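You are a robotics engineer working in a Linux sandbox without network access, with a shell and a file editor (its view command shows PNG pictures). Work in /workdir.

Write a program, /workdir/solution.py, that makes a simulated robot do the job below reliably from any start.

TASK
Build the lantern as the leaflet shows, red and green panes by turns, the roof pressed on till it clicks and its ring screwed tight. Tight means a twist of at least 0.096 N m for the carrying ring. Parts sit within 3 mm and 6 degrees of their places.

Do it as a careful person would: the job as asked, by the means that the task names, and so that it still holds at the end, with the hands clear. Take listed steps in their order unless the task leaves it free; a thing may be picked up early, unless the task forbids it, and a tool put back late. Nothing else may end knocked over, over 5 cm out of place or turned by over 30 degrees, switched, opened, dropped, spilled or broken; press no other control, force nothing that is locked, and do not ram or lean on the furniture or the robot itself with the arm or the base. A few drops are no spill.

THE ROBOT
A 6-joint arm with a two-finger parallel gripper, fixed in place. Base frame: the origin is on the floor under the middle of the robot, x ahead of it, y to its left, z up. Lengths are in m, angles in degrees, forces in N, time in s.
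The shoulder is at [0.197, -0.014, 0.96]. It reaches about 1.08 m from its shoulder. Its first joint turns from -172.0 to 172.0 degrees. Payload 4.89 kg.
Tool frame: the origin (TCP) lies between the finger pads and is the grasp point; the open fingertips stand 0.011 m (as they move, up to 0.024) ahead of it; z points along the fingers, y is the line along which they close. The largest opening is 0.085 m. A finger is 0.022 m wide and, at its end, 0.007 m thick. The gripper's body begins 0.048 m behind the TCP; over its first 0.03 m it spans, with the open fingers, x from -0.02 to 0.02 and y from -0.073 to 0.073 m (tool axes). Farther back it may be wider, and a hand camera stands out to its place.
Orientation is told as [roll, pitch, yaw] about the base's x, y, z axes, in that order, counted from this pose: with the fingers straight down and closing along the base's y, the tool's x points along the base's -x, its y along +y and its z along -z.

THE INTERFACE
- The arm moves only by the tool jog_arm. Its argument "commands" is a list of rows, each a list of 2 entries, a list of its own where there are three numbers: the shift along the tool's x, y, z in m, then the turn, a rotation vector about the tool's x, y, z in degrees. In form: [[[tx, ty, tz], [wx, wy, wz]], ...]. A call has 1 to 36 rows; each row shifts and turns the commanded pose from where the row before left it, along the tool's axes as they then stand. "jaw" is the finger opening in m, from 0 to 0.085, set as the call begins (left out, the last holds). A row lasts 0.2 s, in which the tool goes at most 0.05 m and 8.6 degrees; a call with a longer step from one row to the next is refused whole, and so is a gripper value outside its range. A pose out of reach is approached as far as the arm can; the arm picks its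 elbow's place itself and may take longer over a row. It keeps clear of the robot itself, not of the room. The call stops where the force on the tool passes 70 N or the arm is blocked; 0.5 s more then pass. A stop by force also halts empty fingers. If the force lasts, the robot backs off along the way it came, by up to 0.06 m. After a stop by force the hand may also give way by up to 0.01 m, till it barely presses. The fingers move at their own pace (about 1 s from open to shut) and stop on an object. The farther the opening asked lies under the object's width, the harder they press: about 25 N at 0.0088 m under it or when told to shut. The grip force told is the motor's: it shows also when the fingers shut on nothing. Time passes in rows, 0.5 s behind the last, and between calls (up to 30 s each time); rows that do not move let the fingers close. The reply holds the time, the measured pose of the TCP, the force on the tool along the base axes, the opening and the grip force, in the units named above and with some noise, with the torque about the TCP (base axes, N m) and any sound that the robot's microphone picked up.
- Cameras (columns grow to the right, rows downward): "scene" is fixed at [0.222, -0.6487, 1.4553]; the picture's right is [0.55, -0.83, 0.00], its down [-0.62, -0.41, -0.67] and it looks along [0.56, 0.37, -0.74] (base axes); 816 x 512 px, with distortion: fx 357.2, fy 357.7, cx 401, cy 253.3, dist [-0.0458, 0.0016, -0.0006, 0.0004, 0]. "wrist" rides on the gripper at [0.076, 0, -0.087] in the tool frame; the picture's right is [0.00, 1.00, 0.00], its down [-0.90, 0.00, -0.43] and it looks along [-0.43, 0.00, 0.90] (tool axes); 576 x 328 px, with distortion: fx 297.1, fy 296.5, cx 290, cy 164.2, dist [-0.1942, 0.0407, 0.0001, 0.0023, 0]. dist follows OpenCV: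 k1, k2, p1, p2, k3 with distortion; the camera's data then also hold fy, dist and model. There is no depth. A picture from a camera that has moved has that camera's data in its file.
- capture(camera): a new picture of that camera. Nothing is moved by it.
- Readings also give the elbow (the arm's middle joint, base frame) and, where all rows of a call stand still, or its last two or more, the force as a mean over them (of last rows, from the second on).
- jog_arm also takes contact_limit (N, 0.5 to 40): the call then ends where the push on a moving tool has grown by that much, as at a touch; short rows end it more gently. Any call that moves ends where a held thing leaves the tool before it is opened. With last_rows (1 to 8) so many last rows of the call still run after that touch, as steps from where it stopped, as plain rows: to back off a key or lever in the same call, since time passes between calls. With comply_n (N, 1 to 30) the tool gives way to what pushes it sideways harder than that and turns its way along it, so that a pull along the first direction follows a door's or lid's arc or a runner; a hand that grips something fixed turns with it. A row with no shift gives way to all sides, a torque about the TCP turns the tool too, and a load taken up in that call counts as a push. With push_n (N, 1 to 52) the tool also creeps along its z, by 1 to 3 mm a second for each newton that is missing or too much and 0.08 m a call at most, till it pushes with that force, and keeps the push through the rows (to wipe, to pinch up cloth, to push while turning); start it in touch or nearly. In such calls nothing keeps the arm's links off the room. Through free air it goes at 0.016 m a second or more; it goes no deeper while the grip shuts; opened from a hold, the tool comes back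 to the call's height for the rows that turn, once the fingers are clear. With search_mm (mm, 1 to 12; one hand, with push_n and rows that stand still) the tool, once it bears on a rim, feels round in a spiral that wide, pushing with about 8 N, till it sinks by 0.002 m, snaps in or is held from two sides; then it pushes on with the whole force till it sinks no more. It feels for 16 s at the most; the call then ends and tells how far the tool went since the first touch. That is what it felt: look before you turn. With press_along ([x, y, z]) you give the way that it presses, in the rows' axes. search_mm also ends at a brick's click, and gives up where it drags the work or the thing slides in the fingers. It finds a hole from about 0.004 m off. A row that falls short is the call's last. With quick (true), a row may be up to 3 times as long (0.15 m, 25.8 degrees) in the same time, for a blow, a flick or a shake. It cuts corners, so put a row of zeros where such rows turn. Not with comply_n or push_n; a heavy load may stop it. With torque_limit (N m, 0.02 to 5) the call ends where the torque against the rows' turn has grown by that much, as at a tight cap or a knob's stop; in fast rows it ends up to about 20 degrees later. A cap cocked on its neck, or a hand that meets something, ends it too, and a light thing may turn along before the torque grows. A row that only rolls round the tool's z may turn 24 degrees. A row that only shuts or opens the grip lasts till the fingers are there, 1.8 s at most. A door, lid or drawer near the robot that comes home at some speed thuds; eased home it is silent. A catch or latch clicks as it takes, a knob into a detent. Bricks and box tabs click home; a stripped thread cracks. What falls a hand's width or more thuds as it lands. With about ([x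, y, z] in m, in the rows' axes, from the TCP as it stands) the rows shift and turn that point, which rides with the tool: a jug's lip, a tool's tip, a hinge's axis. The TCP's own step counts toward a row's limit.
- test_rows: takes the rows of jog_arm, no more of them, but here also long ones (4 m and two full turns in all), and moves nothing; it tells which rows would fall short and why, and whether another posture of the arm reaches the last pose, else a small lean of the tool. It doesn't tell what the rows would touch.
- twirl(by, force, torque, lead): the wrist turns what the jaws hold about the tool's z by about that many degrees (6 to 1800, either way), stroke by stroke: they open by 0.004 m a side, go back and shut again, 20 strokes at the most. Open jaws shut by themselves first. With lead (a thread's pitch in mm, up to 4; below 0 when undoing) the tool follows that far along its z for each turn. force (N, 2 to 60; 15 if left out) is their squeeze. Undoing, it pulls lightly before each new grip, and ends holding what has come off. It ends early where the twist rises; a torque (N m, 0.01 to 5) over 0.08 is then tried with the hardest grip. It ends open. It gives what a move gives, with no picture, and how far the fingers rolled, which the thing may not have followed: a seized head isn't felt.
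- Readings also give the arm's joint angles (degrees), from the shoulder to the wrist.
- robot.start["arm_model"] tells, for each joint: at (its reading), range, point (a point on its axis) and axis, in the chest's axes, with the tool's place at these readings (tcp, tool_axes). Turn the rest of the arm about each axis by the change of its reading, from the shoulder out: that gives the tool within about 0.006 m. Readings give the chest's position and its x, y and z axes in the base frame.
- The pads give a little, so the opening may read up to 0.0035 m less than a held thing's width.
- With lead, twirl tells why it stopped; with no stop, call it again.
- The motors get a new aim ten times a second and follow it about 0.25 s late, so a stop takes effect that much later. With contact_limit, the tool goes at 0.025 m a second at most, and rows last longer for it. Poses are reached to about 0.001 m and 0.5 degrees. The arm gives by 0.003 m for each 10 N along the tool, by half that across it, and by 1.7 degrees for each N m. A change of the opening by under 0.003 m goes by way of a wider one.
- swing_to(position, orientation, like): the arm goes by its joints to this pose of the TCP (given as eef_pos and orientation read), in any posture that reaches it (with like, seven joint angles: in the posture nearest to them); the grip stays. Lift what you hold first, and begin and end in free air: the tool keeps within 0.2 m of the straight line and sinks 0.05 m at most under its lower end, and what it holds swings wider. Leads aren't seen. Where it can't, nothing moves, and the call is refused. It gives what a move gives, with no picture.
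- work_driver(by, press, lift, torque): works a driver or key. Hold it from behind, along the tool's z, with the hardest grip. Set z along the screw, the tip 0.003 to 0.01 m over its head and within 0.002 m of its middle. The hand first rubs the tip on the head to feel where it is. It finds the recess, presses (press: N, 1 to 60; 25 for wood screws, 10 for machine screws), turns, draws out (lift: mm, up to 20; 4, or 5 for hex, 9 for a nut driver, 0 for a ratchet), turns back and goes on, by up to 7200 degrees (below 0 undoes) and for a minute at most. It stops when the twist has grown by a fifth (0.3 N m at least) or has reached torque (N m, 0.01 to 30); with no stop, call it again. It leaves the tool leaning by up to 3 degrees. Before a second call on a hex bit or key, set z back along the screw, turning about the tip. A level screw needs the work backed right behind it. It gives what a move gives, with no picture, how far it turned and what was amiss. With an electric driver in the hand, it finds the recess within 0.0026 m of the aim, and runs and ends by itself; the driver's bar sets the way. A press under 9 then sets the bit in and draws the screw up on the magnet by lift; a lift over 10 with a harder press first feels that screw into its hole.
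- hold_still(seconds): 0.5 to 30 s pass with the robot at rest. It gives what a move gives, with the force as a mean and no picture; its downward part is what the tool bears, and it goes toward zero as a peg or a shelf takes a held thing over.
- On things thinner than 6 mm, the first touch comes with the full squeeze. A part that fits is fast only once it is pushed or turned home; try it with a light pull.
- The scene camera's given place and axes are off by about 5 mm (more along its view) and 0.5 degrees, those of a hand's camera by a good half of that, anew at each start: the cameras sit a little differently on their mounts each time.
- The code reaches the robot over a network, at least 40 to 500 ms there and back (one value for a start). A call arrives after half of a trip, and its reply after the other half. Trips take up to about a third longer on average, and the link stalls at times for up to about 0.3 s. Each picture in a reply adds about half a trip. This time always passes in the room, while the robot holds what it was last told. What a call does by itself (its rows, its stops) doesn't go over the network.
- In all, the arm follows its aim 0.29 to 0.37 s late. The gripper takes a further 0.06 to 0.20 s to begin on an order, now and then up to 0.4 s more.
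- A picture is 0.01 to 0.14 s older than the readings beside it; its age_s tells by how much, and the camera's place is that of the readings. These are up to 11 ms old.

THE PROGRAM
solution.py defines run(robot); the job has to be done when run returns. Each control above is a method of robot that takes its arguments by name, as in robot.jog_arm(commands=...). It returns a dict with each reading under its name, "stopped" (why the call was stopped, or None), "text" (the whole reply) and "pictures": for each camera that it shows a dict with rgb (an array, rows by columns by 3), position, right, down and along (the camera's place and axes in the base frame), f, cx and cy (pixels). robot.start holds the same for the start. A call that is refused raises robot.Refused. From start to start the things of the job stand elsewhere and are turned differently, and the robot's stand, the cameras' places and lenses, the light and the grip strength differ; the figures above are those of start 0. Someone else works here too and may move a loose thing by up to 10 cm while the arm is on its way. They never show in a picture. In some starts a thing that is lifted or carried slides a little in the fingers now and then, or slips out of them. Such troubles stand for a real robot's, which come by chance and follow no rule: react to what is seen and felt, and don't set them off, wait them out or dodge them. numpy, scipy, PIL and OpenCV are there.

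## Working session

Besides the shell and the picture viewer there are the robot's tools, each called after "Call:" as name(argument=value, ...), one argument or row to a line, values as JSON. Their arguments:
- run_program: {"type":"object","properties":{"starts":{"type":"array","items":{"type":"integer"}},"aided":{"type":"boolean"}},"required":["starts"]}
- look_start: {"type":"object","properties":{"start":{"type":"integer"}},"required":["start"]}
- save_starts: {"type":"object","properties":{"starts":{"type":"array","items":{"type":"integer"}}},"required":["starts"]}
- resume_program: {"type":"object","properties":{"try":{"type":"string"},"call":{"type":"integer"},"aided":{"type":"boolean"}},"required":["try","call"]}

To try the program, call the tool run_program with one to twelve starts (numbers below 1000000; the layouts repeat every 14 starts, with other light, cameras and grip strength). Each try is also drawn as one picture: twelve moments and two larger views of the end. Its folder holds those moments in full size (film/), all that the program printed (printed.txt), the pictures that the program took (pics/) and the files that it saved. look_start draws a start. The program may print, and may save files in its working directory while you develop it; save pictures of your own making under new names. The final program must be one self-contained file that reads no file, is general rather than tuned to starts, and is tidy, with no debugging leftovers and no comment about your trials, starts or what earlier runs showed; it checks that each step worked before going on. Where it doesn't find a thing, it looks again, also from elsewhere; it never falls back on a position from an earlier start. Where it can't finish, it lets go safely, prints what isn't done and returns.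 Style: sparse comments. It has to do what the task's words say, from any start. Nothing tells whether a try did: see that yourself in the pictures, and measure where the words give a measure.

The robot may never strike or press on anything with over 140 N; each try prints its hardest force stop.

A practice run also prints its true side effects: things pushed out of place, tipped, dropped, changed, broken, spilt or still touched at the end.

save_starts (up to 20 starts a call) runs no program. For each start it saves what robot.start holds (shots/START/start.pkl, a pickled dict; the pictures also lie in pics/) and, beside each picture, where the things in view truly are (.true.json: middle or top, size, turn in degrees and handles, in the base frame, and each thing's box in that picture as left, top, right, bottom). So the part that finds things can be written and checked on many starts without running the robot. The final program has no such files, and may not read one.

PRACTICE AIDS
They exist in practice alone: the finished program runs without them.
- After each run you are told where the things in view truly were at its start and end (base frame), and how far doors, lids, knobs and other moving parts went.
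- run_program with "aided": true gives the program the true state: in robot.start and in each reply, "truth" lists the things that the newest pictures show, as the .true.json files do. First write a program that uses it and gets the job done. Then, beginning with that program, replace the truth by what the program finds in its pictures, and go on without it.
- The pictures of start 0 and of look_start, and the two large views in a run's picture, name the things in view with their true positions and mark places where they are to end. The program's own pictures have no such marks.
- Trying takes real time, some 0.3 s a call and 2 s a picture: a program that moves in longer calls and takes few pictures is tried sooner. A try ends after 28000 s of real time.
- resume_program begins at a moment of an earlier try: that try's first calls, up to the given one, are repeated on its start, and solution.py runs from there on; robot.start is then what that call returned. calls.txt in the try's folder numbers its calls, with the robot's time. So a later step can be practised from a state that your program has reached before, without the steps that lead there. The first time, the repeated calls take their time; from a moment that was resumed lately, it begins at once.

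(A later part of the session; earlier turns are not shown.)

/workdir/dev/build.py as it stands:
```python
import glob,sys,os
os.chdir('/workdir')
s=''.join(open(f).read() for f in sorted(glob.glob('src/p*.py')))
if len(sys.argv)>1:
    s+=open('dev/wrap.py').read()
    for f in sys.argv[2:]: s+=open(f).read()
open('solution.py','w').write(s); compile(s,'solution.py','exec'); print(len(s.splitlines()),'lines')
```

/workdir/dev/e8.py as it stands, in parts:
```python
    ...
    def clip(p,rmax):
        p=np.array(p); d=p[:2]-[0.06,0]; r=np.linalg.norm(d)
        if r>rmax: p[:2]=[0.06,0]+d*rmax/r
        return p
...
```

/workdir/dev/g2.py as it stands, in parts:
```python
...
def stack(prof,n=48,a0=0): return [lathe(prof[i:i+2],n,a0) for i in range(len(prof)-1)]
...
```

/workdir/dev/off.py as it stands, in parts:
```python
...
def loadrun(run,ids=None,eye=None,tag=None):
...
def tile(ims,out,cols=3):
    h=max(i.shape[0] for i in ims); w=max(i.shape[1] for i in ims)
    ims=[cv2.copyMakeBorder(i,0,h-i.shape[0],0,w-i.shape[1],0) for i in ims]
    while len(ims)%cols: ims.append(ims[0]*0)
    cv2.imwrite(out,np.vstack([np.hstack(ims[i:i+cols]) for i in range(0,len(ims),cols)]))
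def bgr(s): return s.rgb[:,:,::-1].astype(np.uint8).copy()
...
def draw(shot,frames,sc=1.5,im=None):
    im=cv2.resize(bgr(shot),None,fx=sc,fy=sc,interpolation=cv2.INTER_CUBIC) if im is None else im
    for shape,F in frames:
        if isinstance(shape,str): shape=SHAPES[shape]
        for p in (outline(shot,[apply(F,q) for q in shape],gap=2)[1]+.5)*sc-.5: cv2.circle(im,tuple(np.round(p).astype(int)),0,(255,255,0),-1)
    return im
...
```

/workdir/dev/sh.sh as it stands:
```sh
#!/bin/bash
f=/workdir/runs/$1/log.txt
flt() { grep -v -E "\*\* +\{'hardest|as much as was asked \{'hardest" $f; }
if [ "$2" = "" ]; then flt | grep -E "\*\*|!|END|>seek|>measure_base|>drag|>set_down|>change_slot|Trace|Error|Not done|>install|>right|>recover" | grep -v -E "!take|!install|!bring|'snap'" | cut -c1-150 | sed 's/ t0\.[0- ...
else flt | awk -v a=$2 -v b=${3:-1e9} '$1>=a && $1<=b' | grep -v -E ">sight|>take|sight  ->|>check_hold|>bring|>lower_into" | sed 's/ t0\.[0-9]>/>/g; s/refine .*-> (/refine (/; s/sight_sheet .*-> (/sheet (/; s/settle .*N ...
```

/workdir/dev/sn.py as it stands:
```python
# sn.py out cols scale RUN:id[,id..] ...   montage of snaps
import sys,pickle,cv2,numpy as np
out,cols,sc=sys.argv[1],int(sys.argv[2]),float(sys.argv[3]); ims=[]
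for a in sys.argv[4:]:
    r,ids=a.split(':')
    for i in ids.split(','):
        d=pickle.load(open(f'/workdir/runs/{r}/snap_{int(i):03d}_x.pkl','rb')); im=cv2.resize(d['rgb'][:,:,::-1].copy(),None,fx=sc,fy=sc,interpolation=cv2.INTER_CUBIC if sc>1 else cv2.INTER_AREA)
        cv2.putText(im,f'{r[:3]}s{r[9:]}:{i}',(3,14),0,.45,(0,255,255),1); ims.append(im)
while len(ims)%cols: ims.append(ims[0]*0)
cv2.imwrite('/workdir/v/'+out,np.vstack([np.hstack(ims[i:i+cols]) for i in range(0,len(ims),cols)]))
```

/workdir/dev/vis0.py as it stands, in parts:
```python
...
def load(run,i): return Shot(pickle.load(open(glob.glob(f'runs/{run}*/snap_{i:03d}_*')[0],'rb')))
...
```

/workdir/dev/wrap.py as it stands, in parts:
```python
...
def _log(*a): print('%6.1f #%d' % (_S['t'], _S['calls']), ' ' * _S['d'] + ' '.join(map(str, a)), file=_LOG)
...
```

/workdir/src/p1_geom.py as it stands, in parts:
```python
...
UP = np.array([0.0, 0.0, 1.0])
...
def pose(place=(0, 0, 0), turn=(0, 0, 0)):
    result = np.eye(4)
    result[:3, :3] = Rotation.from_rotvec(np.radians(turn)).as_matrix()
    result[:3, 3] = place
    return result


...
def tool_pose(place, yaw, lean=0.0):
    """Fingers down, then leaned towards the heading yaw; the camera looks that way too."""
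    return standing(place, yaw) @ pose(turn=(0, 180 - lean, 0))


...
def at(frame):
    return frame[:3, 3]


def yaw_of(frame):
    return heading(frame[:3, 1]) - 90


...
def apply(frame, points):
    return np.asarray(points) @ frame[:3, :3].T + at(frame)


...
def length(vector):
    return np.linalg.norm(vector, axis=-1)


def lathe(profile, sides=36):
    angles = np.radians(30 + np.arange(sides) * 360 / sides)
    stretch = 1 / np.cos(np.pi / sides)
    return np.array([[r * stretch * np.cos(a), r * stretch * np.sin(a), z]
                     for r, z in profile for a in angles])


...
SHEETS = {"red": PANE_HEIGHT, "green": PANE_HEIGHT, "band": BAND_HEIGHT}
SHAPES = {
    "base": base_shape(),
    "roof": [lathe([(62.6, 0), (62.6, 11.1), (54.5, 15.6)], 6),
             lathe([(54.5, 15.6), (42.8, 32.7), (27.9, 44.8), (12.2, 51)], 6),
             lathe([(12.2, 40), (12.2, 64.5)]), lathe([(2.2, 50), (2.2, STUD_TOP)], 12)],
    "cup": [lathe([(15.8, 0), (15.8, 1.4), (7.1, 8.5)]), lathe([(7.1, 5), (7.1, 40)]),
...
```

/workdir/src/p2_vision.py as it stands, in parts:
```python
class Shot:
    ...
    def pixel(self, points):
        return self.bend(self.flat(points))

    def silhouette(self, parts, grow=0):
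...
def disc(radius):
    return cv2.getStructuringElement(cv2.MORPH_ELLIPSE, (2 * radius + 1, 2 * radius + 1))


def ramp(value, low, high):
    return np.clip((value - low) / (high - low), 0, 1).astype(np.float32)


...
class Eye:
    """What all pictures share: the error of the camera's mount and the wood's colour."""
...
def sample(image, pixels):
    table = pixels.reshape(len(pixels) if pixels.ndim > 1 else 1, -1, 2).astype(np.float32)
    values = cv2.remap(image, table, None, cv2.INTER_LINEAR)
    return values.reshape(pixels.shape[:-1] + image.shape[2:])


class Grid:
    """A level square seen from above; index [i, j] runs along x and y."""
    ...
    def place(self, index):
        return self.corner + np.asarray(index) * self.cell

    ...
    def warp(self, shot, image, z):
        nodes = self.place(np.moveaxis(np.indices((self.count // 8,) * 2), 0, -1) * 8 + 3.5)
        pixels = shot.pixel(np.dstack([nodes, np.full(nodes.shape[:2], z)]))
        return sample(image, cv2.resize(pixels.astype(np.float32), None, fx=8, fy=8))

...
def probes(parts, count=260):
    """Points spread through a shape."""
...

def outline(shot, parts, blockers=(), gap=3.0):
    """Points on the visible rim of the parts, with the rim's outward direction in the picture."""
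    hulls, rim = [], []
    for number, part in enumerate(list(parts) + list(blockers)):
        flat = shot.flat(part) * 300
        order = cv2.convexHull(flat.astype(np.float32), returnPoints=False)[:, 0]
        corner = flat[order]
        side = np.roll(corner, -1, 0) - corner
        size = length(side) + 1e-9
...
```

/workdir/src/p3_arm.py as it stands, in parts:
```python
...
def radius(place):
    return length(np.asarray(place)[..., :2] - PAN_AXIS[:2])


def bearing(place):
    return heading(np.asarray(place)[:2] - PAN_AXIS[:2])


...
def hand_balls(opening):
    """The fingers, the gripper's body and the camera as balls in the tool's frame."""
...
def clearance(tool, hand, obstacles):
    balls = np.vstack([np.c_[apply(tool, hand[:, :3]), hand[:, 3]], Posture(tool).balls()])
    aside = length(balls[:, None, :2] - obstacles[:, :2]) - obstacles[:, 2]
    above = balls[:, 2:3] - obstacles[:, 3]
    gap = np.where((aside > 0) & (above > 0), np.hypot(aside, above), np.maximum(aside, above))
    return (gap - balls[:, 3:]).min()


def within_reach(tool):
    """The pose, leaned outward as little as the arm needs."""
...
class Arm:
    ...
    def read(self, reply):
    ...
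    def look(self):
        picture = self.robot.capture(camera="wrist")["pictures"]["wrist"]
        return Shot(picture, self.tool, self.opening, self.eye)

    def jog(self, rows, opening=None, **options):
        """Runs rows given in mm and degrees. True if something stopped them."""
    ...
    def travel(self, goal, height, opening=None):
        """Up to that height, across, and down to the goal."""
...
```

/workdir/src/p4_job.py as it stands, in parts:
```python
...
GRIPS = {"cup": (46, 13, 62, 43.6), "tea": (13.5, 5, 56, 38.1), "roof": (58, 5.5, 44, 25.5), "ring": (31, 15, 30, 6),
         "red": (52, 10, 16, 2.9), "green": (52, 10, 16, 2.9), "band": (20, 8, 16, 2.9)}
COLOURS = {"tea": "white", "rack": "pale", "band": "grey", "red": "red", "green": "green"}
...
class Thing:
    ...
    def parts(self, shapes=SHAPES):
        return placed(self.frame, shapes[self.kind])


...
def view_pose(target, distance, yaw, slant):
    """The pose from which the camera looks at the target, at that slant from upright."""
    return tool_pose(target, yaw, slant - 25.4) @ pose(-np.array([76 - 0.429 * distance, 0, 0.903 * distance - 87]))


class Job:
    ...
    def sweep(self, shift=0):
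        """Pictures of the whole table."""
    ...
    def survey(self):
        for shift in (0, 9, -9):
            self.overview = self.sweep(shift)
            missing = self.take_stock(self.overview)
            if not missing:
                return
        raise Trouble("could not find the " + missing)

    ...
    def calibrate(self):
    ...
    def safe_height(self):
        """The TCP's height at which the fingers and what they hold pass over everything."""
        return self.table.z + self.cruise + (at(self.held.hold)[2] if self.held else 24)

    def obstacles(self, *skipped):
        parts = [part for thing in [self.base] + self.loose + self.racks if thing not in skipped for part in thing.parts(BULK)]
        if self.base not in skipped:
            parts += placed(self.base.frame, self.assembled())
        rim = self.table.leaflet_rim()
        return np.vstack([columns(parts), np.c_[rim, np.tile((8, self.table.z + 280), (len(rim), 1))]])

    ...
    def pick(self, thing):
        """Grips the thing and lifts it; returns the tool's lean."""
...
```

```bash
cd /workdir
cat > dev/x_drop.py <<'E'

def _build(self):
    self.roll_wanted = 0
    self.survey(); self.calibrate()
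    rng = np.random.default_rng(int(abs(self.arm.robot.start['pictures']['wrist']['f'] * 10)))
    for kind, near in (('band', 1), ('band', 0), ('green', 1), ('red', 0), ('ring', 0), ('cup', rng.integers(2)), ('tea', 0), ('band', 1), ('red', 1), ('green', 0), ('roof', 0)):
        thing = min((t for t in self.loose if t.kind == kind), key=lambda t: radius(t.place) + 100 * rng.random())
        try:
            self.pick(thing)
            if near: goal = pose([*rng.normal(size=2) * 1.5, rng.uniform(5, 30)]) @ self.arm.tool
            else:
                u = rng.uniform(.15, .6); p = thing.place * (1 - u) + self.base.place * u
                if length(p - self.base.place) < 100: p = self.base.place + (p - self.base.place) * 100 / length(p - self.base.place)
                goal = within_reach(tool_pose([p[0], p[1], self.safe_height()], yaw_of(self.arm.tool) + rng.normal() * 20))
            self.arm.travel(goal, at(goal)[2])
            self.arm.holding = False; self.held = None
            self.arm.jog([[(0, 0, 0), (0, 0, 0)] if near else [(rng.normal() * 8, rng.normal() * 8, 0), (0, 0, 0)]] * 4, opening=GRIPS[kind][3] + 6)
        except Trouble as e:
            self.held = None; goal = self.arm.tool
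        self.loose.remove(thing)
        centre = at(goal) * (1, 1, 0) + UP * (self.table.z + 15)
        _log('DROPPED', kind, near, centre, _S['n'])
        for turn, slant in ((-125, 35), (-45, 42), (45, 42), (125, 35)):
            for dist in (200, 240, 290, 350):
                g = within_reach(view_pose(centre, dist, bearing(centre) + turn, slant))
                if clearance(g, hand_balls(85), self.obstacles()) > 20: break
            self.arm.travel(g, self.safe_height(), 85); self.look()
        _pk.dump(dict(kind=kind, centre=centre, n=_S['n'], z=self.table.z, known=[(t.kind, t.frame) for t in [self.base] + self.loose + self.racks]), open('drop_%03d.pkl' % _S['n'], 'wb'))
    self.sweep()
Job.build = _build
E
python3 dev/build.py dev dev/x_drop.py
```

```text
1348 lines
```

Call:
run_program(
  starts=[28,18,22,27],
  aided=true,
)

```text
start 28: the program ran to its end; ended at 580 s after 237 calls; force stops 0; side effects: none; picture: runs/016_start28/film.png
truly, at the start (base frame, m): lantern base middle [0.681, -0.349, 0.795], turned -113.0 degrees; red glass pane middle [0.841, -0.035, 0.779], turned -45.0 degrees; red glass pane middle [0.813, -0.064, 0.779], turned -45.0 degrees; green glass pane middle [0.785, -0.092, 0.779], turned -45.0 degrees; red glass pane middle [0.757, -0.12, 0.779], turned -45.0 degrees; green glass pane middle [0.728, -0.148, 0.779], turned -45.0 degrees; green glass pane middle [0.7, -0.177, 0.779], turned -45.0 degrees; pierced band middle [0.46, -0.417, 0.762], turned -45.0 degrees; pierced band middle [0.431, -0.445, 0.762], turned -45.0 degrees; pierced band middle [0.403, -0.474, 0.762], turned -45.0 degrees; pierced band middle [0.375, -0.502, 0.762], turned -45.0 degrees; pierced band middle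 [0.346, -0.53, 0.762], turned -45.0 degrees; pierced band middle [0.318, -0.559, 0.762], turned -45.0 degrees; candle cup middle [0.898, -0.125, 0.765], turned -2.0 degrees; tea light middle [0.859, -0.205, 0.748], turned -41.0 degrees; lantern roof middle [0.6, -0.54, 0.777], turned 127.0 degrees
truly, at the end (base frame, m): lantern base middle [0.681, -0.349, 0.795], turned -113.0 degrees; red glass pane middle [0.844, -0.033, 0.779], turned -45.0 degrees; red glass pane middle [0.826, -0.047, 0.778], turned -45.0 degrees; green glass pane middle [0.785, -0.092, 0.779], turned -45.0 degrees; red glass pane middle [0.782, -0.202, 0.741], turned -109.0 degrees; green glass pane middle [0.797, -0.251, 0.744], turned -127.0 degrees; green glass pane middle [0.697, -0.174, 0.779], turned -45.0 degrees; pierced band middle [0.528, -0.408, 0.754], turned -34.0 degrees; pierced band middle [0.422, -0.453, 0.758], turned -45.0 degrees; pierced band middle [0.403, -0.474, 0.762], turned -45.0 degrees; pierced band middle [0.375, -0.502, 0.762], turned -45.0 degrees; pierced band middle [0.346, -0.53, 0.762], turned -45.0 degrees; pierced band middle [0.312, -0.567, 0.758], turned -46.0 degrees; candle cup middle [0.891, -0.094, 0.759], turned -5.0 degrees; tea light middle [0.895, -0.332, 0.748], turned -53.0 degrees; lantern roof middle [0.607, -0.486, 0.777], turned 127.0 degrees

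start 18: the program ran to its end; ended at 590 s after 231 calls; force stops 0; side effects: none; picture: runs/016_start18/film.png
truly, at the start (base frame, m): lantern base middle [0.834, -0.338, 0.795], turned 50.0 degrees; red glass pane middle [0.877, 0.0, 0.779], turned -45.0 degrees; red glass pane middle [0.849, -0.028, 0.779], turned -45.0 degrees; green glass pane middle [0.82, -0.057, 0.779], turned -45.0 degrees; red glass pane middle [0.792, -0.085, 0.779], turned -45.0 degrees; green glass pane middle [0.764, -0.113, 0.779], turned -45.0 degrees; green glass pane middle [0.735, -0.141, 0.779], turned -45.0 degrees; pierced band middle [0.495, -0.382, 0.762], turned -45.0 degrees; pierced band middle [0.467, -0.41, 0.762], turned -45.0 degrees; pierced band middle [0.438, -0.438, 0.762], turned -45.0 degrees; pierced band middle [0.41, -0.467, 0.762], turned -45.0 degrees; pierced band middle [0.382, -0.495, 0.762], turned -45.0 degrees; pierced band middle [0.354, -0.523, 0.762], turned -45.0 degrees; candle cup middle [0.909, -0.077, 0.765], turned 53.0 degrees; tea light middle [0.508, -0.242, 0.748], turned -136.0 degrees; lantern roof middle [0.582, -0.639, 0.777], turned -68.0 degrees
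truly, at the end (base frame, m): lantern base middle [0.834, -0.338, 0.795], turned 50.0 degrees; red glass pane middle [0.879, 0.002, 0.779], turned -45.0 degrees; red glass pane middle [0.864, -0.014, 0.778], turned -45.0 degrees; green glass pane middle [0.82, -0.057, 0.779], turned -45.0 degrees; red glass pane middle [0.823, -0.156, 0.741], turned -13.0 degrees; green glass pane middle [0.866, -0.229, 0.771], turned 146.0 degrees; green glass pane middle [0.732, -0.138, 0.779], turned -45.0 degrees; pierced band middle [0.576, -0.385, 0.754], turned -27.0 degrees; pierced band middle [0.468, -0.408, 0.771], turned -45.0 degrees; pierced band middle [0.438, -0.438, 0.762], turned -45.0 degrees; pierced band middle [0.41, -0.467, 0.762], turned -45.0 degrees; pierced band middle [0.382, -0.495, 0.762], turned -45.0 degrees; pierced band middle [0.352, -0.522, 0.762], turned -46.0 degrees; candle cup middle [0.91, -0.077, 0.765], turned 57.0 degrees; tea light middle [0.597, -0.274, 0.748], turned -118.0 degrees; lantern roof middle [0.65, -0.554, 0.777], turned -54.0 degrees

start 22: the program ran to its end; ended at 554 s after 248 calls; force stops 0; side effects: none; picture: runs/016_start22/film.png
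truly, at the start (base frame, m): lantern base middle [0.758, -0.332, 0.795], turned -63.0 degrees; red glass pane middle [0.912, -0.035, 0.779], turned -45.0 degrees; red glass pane middle [0.884, -0.064, 0.779], turned -45.0 degrees; green glass pane middle [0.856, -0.092, 0.779], turned -45.0 degrees; red glass pane middle [0.827, -0.12, 0.779], turned -45.0 degrees; green glass pane middle [0.799, -0.148, 0.779], turned -45.0 degrees; green glass pane middle [0.771, -0.177, 0.779], turned -45.0 degrees; pierced band middle [0.53, -0.417, 0.762], turned -45.0 degrees; pierced band middle [0.502, -0.445, 0.762], turned -45.0 degrees; pierced band middle [0.474, -0.474, 0.762], turned -45.0 degrees; pierced band middle [0.445, -0.502, 0.762], turned -45.0 degrees; pierced band middle [0.417, -0.53, 0.762], turned -45.0 degrees; pierced band middle [0.389, -0.559, 0.762], turned -45.0 degrees; candle cup middle [0.914, -0.24, 0.765], turned 131.0 degrees; tea light middle [0.682, -0.23, 0.748], turned 138.0 degrees; lantern roof middle [0.65, -0.507, 0.777], turned -71.0 degrees
truly, at the end (base frame, m): lantern base middle [0.758, -0.332, 0.795], turned -63.0 degrees; red glass pane middle [0.912, -0.035, 0.779], turned -45.0 degrees; red glass pane middle [0.884, -0.064, 0.779], turned -45.0 degrees; green glass pane middle [0.856, -0.092, 0.779], turned -45.0 degrees; red glass pane middle [0.827, -0.259, 0.741], turned 59.0 degrees; green glass pane middle [0.781, -0.222, 0.754], turned -48.0 degrees; green glass pane middle [0.727, -0.242, 0.741], turned -26.0 degrees; pierced band middle [0.588, -0.396, 0.754], turned -27.0 degrees; pierced band middle [0.503, -0.443, 0.771], turned -45.0 degrees; pierced band middle [0.474, -0.474, 0.762], turned -45.0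 degrees; pierced band middle [0.445, -0.502, 0.762], turned -45.0 degrees; pierced band middle [0.417, -0.53, 0.762], turned -45.0 degrees; pierced band middle [0.381, -0.569, 0.758], turned -45.0 degrees; candle cup middle [0.905, -0.238, 0.765], turned 134.0 degrees; tea light middle [0.697, -0.251, 0.751], turned 138.0 degrees; lantern roof middle [0.673, -0.476, 0.777], turned -85.0 degrees

start 27: the program ran to its end; ended at 533 s after 235 calls; force stops 0; side effects: none; picture: runs/016_start27/film.png
truly, at the start (base frame, m): lantern base middle [0.765, -0.3, 0.795], turned 117.0 degrees; red glass pane middle [0.912, 0.035, 0.779], turned -45.0 degrees; red glass pane middle [0.884, 0.007, 0.779], turned -45.0 degrees; green glass pane middle [0.856, -0.021, 0.779], turned -45.0 degrees; red glass pane middle [0.827, -0.05, 0.779], turned -45.0 degrees; green glass pane middle [0.799, -0.078, 0.779], turned -45.0 degrees; green glass pane middle [0.771, -0.106, 0.779], turned -45.0 degrees; pierced band middle [0.53, -0.346, 0.762], turned -45.0 degrees; pierced band middle [0.502, -0.375, 0.762], turned -45.0 degrees; pierced band middle [0.474, -0.403, 0.762], turned -45.0 degrees; pierced band middle [0.445, -0.431, 0.762], turned -45.0 degrees; pierced band middle [0.417, -0.46, 0.762], turned -45.0 degrees; pierced band middle [0.389, -0.488, 0.762], turned -45.0 degrees; candle cup middle [0.91, -0.163, 0.765], turned -86.0 degrees; tea light middle [1.013, 0.057, 0.748], turned 161.0 degrees; lantern roof middle [0.582, -0.582, 0.777], turned 4.0 degrees
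truly, at the end (base frame, m): lantern base middle [0.765, -0.3, 0.795], turned 117.0 degrees; red glass pane middle [0.897, 0.021, 0.778], turned -45.0 degrees; red glass pane middle [0.882, 0.005, 0.779], turned -45.0 degrees; green glass pane middle [0.856, -0.021, 0.779], turned -45.0 degrees; red glass pane middle [0.802, -0.153, 0.771], turned -12.0 degrees; green glass pane middle [0.801, -0.076, 0.779], turned -45.0 degrees; green glass pane middle [0.785, -0.091, 0.778], turned -45.0 degrees; pierced band middle [0.605, -0.345, 0.754], turned -27.0 degrees; pierced band middle [0.504, -0.371, 0.771], turned -45.0 degrees; pierced band middle [0.474, -0.403, 0.762], turned -45.0 degrees; pierced band middle [0.445, -0.431, 0.762], turned -45.0 degrees; pierced band middle [0.417, -0.46, 0.762], turned -45.0 degrees; pierced band middle [0.392, -0.486, 0.771], turned -45.0 degrees; candle cup middle [0.91, -0.162, 0.765], turned -85.0 degrees; tea light middle [1.006, 0.133, 0.748], turned 164.0 degrees; lantern roof middle [0.672, -0.444, 0.777], turned 6.0 degrees
```

```bash
cd /workdir; cat > dev/dr.py <<'E'
exec(open('/workdir/dev/off.py').read())
NAME={'band':'pierced band','red':'red glass pane','green':'green glass pane','ring':'carrying ring','cup':'candle cup','tea':'tea light','roof':'lantern roof'}
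def drops(pat='016'):
    for r in sorted(glob.glob(f'runs/{pat}*')):
        run=os.path.basename(r)
        for f in sorted(glob.glob(r+'/drop_*.pkl')):
            d=pickle.load(open(f,'rb')); eye=Eye(); sh=loadrun(run,range(d['n']-4,d['n']),eye); eye.mount,eye.wood=sh[0].d['mount'],sh[0].d['wood']
            T=[t for s in sh for t in s.d['rep']['truth'] if t['name']==NAME[d['kind']] and not any(k==d['kind'] and length(at(F)[:2]-np.array(t['centre'][:2])*1000)<7 for k,F in d['known'])]
            d.update(run=run,shots=sh,truth=min(T,key=lambda t:length(np.array(t['centre'][:2])*1000-d['centre'][:2])) if T else None)
            yield d
E
python3 - <<'E'
exec(open('/workdir/dev/dr.py').read())
ims=[]
for d in drops():
    t=d['truth']
    if t is None: print(d['run'],d['n'],d['kind'],'unseen'); continue
    c=np.array(t['centre'])*1000
    print(d['run'][4:],d['n'],d['kind'],'off',int(length(c[:2]-d['centre'][:2])),'z',c[2]-740,'tilt',t['tilt'],end=' | ')
    s=d['shots'][1]; p=s.pixel(c); 
    im=cv2.getRectSubPix(bgr(s),(150,120),tuple(map(float,p))); cv2.putText(im,f"{d['run'][9:]}:{d['n']} t{t['tilt']}",(2,10),0,.38,(0,255,255),1); ims.append(im)
tile(ims,'v/a.png',9)
E
```

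```text
start18 18 band off 0 z 31.0 tilt 0 | start18 23 band off 15 z 14.0 tilt 0 | start18 28 green off 3 z 39.0 tilt 0 | start18 33 red off 36 z 1.0 tilt 90 | 016_start18 38 ring unseen
start18 43 cup off 0 z 25.0 tilt 0 | start18 48 tea off 6 z 8.0 tilt 0 | start18 53 band off 4 z 22.0 tilt 0 | start18 58 red off 22 z 38.0 tilt 45 | start18 63 green off 55 z 39.0 tilt 0 | start18 68 roof off 3 z 37.0 tilt 0 | start22 18 band off 0 z 31.0 tilt 0 | start22 23 band off 1 z 14.0 tilt 0 | start22 28 green off 85 z 12.0 tilt 90 | start22 33 red off 59 z 1.0 tilt 90 | 016_start22 38 ring unseen
start22 43 cup off 0 z 25.0 tilt 0 | start22 48 tea off 0 z 11.0 tilt 0 | start22 53 band off 15 z 18.0 tilt 90 | start22 58 red off 2 z 39.0 tilt 0 | start22 63 green off 32 z 14.0 tilt 94 | start22 68 roof off 20 z 37.0 tilt 0 | start27 18 band off 1 z 31.0 tilt 0 | start27 23 band off 16 z 14.0 tilt 0 | start27 28 green off 19 z 38.0 tilt 45 | start27 33 red off 1 z 31.0 tilt 0 | 016_start27 38 ring unseen
start27 43 cup off 0 z 25.0 tilt 0 | start27 48 tea off 70 z 8.0 tilt 0 | start27 53 band off 3 z 31.0 tilt 0 | start27 58 red off 23 z 38.0 tilt 45 | start27 63 green off 5 z 39.0 tilt 7 | start27 68 roof off 1 z 37.0 tilt 0 | start28 18 band off 13 z 18.0 tilt 90 | start28 23 band off 13 z 14.0 tilt 0 | start28 28 green off 2 z 39.0 tilt 0 | start28 33 red off 49 z 26.0 tilt 90 | 016_start28 38 ring unseen
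start28 43 cup off 31 z 19.0 tilt 80 | start28 48 tea off 122 z 8.0 tilt 0 | start28 53 band off 11 z 18.0 tilt 90 | start28 58 red off 23 z 38.0 tilt 45 | start28 63 green off 29 z 39.0 tilt 0 | start28 68 roof off 15 z 37.0 tilt 0 | 
```

View /workdir/v/a.png

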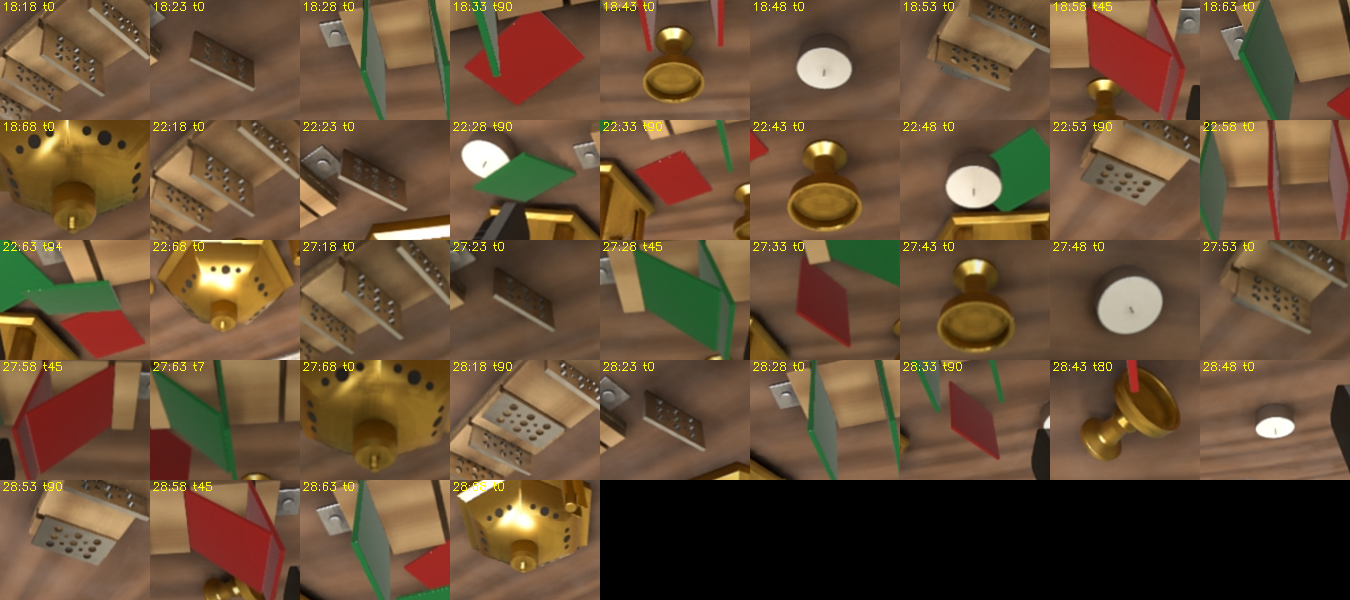

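```bash
cd /workdir; python3 - <<'E'
p='src/p2_vision.py'; s=open(p).read()
s=s.replace('''def outline(shot, parts''','''def tumble_search(grid, z, shots, masks, weights, points, allowed, tilts):
    """The pose, with any heading and a tilt in that range, in which the points fall best into the masks."""
    random = np.random.default_rng(0)
    images = [cv2.GaussianBlur(np.dstack([mask * weight, weight]), (0, 0), 0.8) for mask, weight in zip(masks, weights)]

    def share(tally):
        return (tally[..., 0] + 0.15) / (tally[..., 1] + 0.6)

    def score(places, turns, count):
        cloud = places[:, None] + points[:count] @ turns.transpose(0, 2, 1)
        tally = sum(sample(image, shot.pixel(cloud)) for shot, image in zip(shots, images))
        return share(tally).mean(1) - 0.05 * np.maximum(z - cloud[..., 2].min(1), 0)

    levels = z + np.arange(1, 130, grid.cell)
    volume = np.array([share(sum(grid.warp(s, image, level) for s, image in zip(shots, images))) * allowed
                       for level in levels]).ravel()
    chance = np.maximum(volume - 0.6, 0) ** 2 + 1e-12
    k, i, j = np.unravel_index(random.choice(len(volume), 12000, p=chance / chance.sum()), (len(levels), *allowed.shape))
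    middle, points = points.mean(0), random.permutation(points - points.mean(0))
    places = np.c_[grid.place(np.c_[i, j]), levels[k]]
    angles = random.uniform((0, tilts[0], 0), (360, tilts[1], 360), (len(places), 3))
    steps = np.geomspace(8, 0.15, 26)
    for step, keep in zip(steps, np.geomspace(150, 10, len(steps)).astype(int)):
        turns = Rotation.from_euler("ZXZ", angles, degrees=True).as_matrix()
        scores = score(places, turns, 50 if step > 3 else len(points))
        best = np.argsort(-scores)[:keep]
        found = pose(places[best[0]])
        found[:3, :3] = turns[best[0]]
        noise = random.normal(size=(6, keep, 6)) * step * random.random((6, keep, 1))
        noise[0] = 0
        places, angles = (places[best] + noise[..., :3]).reshape(-1, 3), (angles[best] + 2.5 * noise[..., 3:]).reshape(-1, 3)
        angles[:, 1] = np.clip(angles[:, 1], *tilts)
    return float(scores.max()), found @ pose(-middle)


def outline(shot, parts''')
open(p,'w').write(s)
E
cat > dev/t10.py <<'E'
exec(open('/workdir/dev/dr.py').read())
def face(xs,ys,zs): return np.stack(np.meshgrid(xs,ys,zs),-1).reshape(-1,3)
def rim(h):
    p=face(np.linspace(-25.5,25.5,14),[0],np.linspace(1,h-1,int(h/4)+1)); edge=(abs(p[:,0])>25)|(abs(p[:,2]-h/2)>h/2-1.5)
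    return np.vstack([p[edge],p[edge],p[~edge][::3]])
LOOKS={'red':[(rim(62),(0,180))],'green':[(rim(62),(0,180))],'band':[(rim(28),(0,180)),(face(np.linspace(-26,26,27),[-.6,.6],[28]),(0,0))],
 'cup':[(probes(SHAPES['cup'],200),(0,180))],'ring':[(probes(SHAPES['ring'],200),(0,110))],'roof':[(probes(SHAPES['roof'],200),(0,30))],'tea':[(lathe([(18,17),(10,17)],24),(0,0))]}
def col(k): return COLOURS.get(k,'brass')
def layer(s,k):
    if k=='red': return np.maximum(s['red'],ramp(s['hue'],-0.05,-0.1))
    if k=='green': return np.maximum(s['green'],s['glass']*(s['hue']>0))
    if k=='band': return cv2.morphologyEx(s['grey'],cv2.MORPH_CLOSE,disc(4))
    return s[col(k)]
ims=[]
for d in drops():
    k=d['kind']; sh=d['shots']; t=d['truth']
    if len(sys.argv)>1 and k not in sys.argv[1:]: continue
    t0=time.time(); known=[Thing(a,F) for a,F in d['known'] if a!='rack']
    same=[p for o in known if col(o.kind)==col(k) for p in o.parts()]; other=[p for o in known if col(o.kind)!=col(k) for p in o.parts()]
    masks=[layer(s,k) for s in sh]; W=[s.seen*(1-s.silhouette(same,3))*(1-s.silhouette(other,1)*(1-m)) for s,m in zip(sh,masks)]
    g=Grid(d['centre'],140,2.5); res=[tumble_search(g,d['z'],sh,masks,W,p,np.ones((g.count,)*2),tl) for p,tl in LOOKS[k]]
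    sc,F=res[0] if res[0][0]>.75 or len(res)==1 else max(res,key=lambda r:r[0])
    H={'cup':50.2,'ring':48.5,'tea':17,'roof':73.5,**SHEETS}[k]; c=apply(F,(0,0,H/2)); tilt=np.degrees(np.arccos(F[2,2]))
    print(d['run'][9:],d['n'],k,np.round([r[0] for r in res],2),'tilt %.0f'%tilt,*((t['tilt'],'err',(c-np.array(t['centre'])*1000).round(1)) if t else (c,)),'%.1fs'%(time.time()-t0))
    for i in (1,3):
        s=sh[i]; im=cv2.getRectSubPix(draw(s,[(k,F)],1),(110,110),tuple(map(float,np.clip(s.pixel(c),0,(575,327))))); cv2.putText(im,f"{d['run'][9:]}:{d['n']}",(2,10),0,.38,(0,255,255),1); ims.append(im)
tile(ims,'v/a.png',12)
E
python3 dev/t10.py
```

```text
18 18 band [0.9 0.9] tilt 100 0 err [-111.4   45.8    6. ] 0.8s
18 23 band [0.88 0.88] tilt 56 0 err [-66.7 166.2   8.7] 0.7s
18 28 green [0.67] tilt 178 0 err [0.1 0.4 1.7] 0.4s
18 33 red [0.82] tilt 92 90 err [-0.2 -0.7  2. ] 0.4s
18 38 ring [0.84] tilt nan [ 500.53 -614.32  764.89] 0.5s
18 43 cup [0.8] tilt 2 0 err [-0.5 -3.8  0.6] 0.4s
18 48 tea [0.77] tilt 0 0 err [-0.1  0.1  0.9] 0.3s
18 53 band [0.9 0.9] tilt 92 0 err [-91.3  69.8  12.8] 0.9s
18 58 red [0.75] tilt 145 45 err [-3.5 -4.  -1.2] 0.4s
18 63 green [0.8] tilt 179 0 err [133.9 -92.   -6.6] 0.4s
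18 68 roof [0.88] tilt 0 0 err [-1.3 -1.8 -0.6] 0.5s
22 18 band [0.9 0.9] tilt 104 0 err [-107.    45.6    9.5] 0.7s
22 23 band [0.88 0.88] tilt 80 0 err [-41.  158.5  17.1] 0.7s
22 28 green [0.89] tilt 88 90 err [-0.2 -0.1  0.6] 0.4s
22 33 red [0.85] tilt 90 90 err [-0.1  0.3  1. ] 0.4s
22 38 ring [0.6] tilt 56 [ 569.59 -522.75  758.25] 0.5s
22 43 cup [0.79] tilt 1 0 err [ 1.5 -3.   0.5] 0.4s
22 48 tea [0.77] tilt 0 0 err [-0.8 -0.   0.3] 0.3s
22 53 band [0.9  0.89] tilt 87 90 err [-83.3  82.6  18.8] 0.7s
22 58 red [0.78] tilt 1 0 err [-1.1 -0.1  2.3] 0.4s
22 63 green [0.82] tilt 90 94 err [-10.4  -3.5   2.7] 0.4s
22 68 roof [0.87] tilt 0 0 err [-0.8 -2.5 -1. ] 0.5s
27 18 band [0.89 0.9 ] tilt 96 0 err [-111.7   46.7   10.2] 0.7s
27 23 band [0.88 0.88] tilt 84 0 err [-65.6 171.1  19.5] 0.7s
27 28 green [0.72] tilt 26 45 err [ 3.1 -0.  -5. ] 0.4s
27 33 red [0.9] tilt nan 0 err [-0.7  0.1  0.1] 0.5s
27 38 ring [0.85] tilt 0 [ 478.67 -572.96  764.62] 0.5s
27 43 cup [0.79] tilt 1 0 err [ 1.3 -1.7  0.7] 0.4s
27 48 tea [0.83] tilt 0 0 err [-0.1  1.2  0.6] 0.3s
27 53 band [0.9  0.89] tilt 105 0 err [-89.9  60.8   8. ] 0.7s
27 58 red [0.75] tilt 131 45 err [-1.6 -2.4  3.5] 0.4s
27 63 green [0.9] tilt 135 7 err [-15.  -14.2  -0.4] 0.4s
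27 68 roof [0.88] tilt 0 0 err [-0.3 -1.2 -1.5] 0.5s
28 18 band [0.9 0.9] tilt 98 90 err [-96.6  65.3  16.4] 0.7s
28 23 band [0.88 0.88] tilt 93 0 err [-135.4   57.6   31.7] 0.7s
28 28 green [0.68] tilt 178 0 err [0.1 0.5 1.4] 0.4s
28 33 red [0.9] tilt 90 90 err [-0.8 -0.5  0.5] 0.4s
28 38 ring [0.8] tilt 67 [ 698.92 -756.29  790.09] 0.4s
28 43 cup [0.87] tilt 79 80 err [-1.   1.2  1.4] 0.4s
28 48 tea [0.77] tilt 0 0 err [-0.5 -0.5  0.4] 0.3s
28 53 band [0.9 0.9] tilt 95 90 err [-77.4  85.7  20. ] 0.6s
28 58 red [0.8] tilt 95 45 err [ -43.8 -156.7  -34.8] 0.4s
28 63 green [0.88] tilt 93 0 err [100.5 -78.1 -35.8] 0.4s
28 68 roof [0.87] tilt 0 0 err [-0.1 -2.5 -1.1] 0.4s/workdir/dev/t10.py:23: RuntimeWarning: invalid value encountered in arccos
  H={'cup':50.2,'ring':48.5,'tea':17,'roof':73.5,**SHEETS}[k]; c=apply(F,(0,0,H/2)); tilt=np.degrees(np.arccos(F[2,2]))
```

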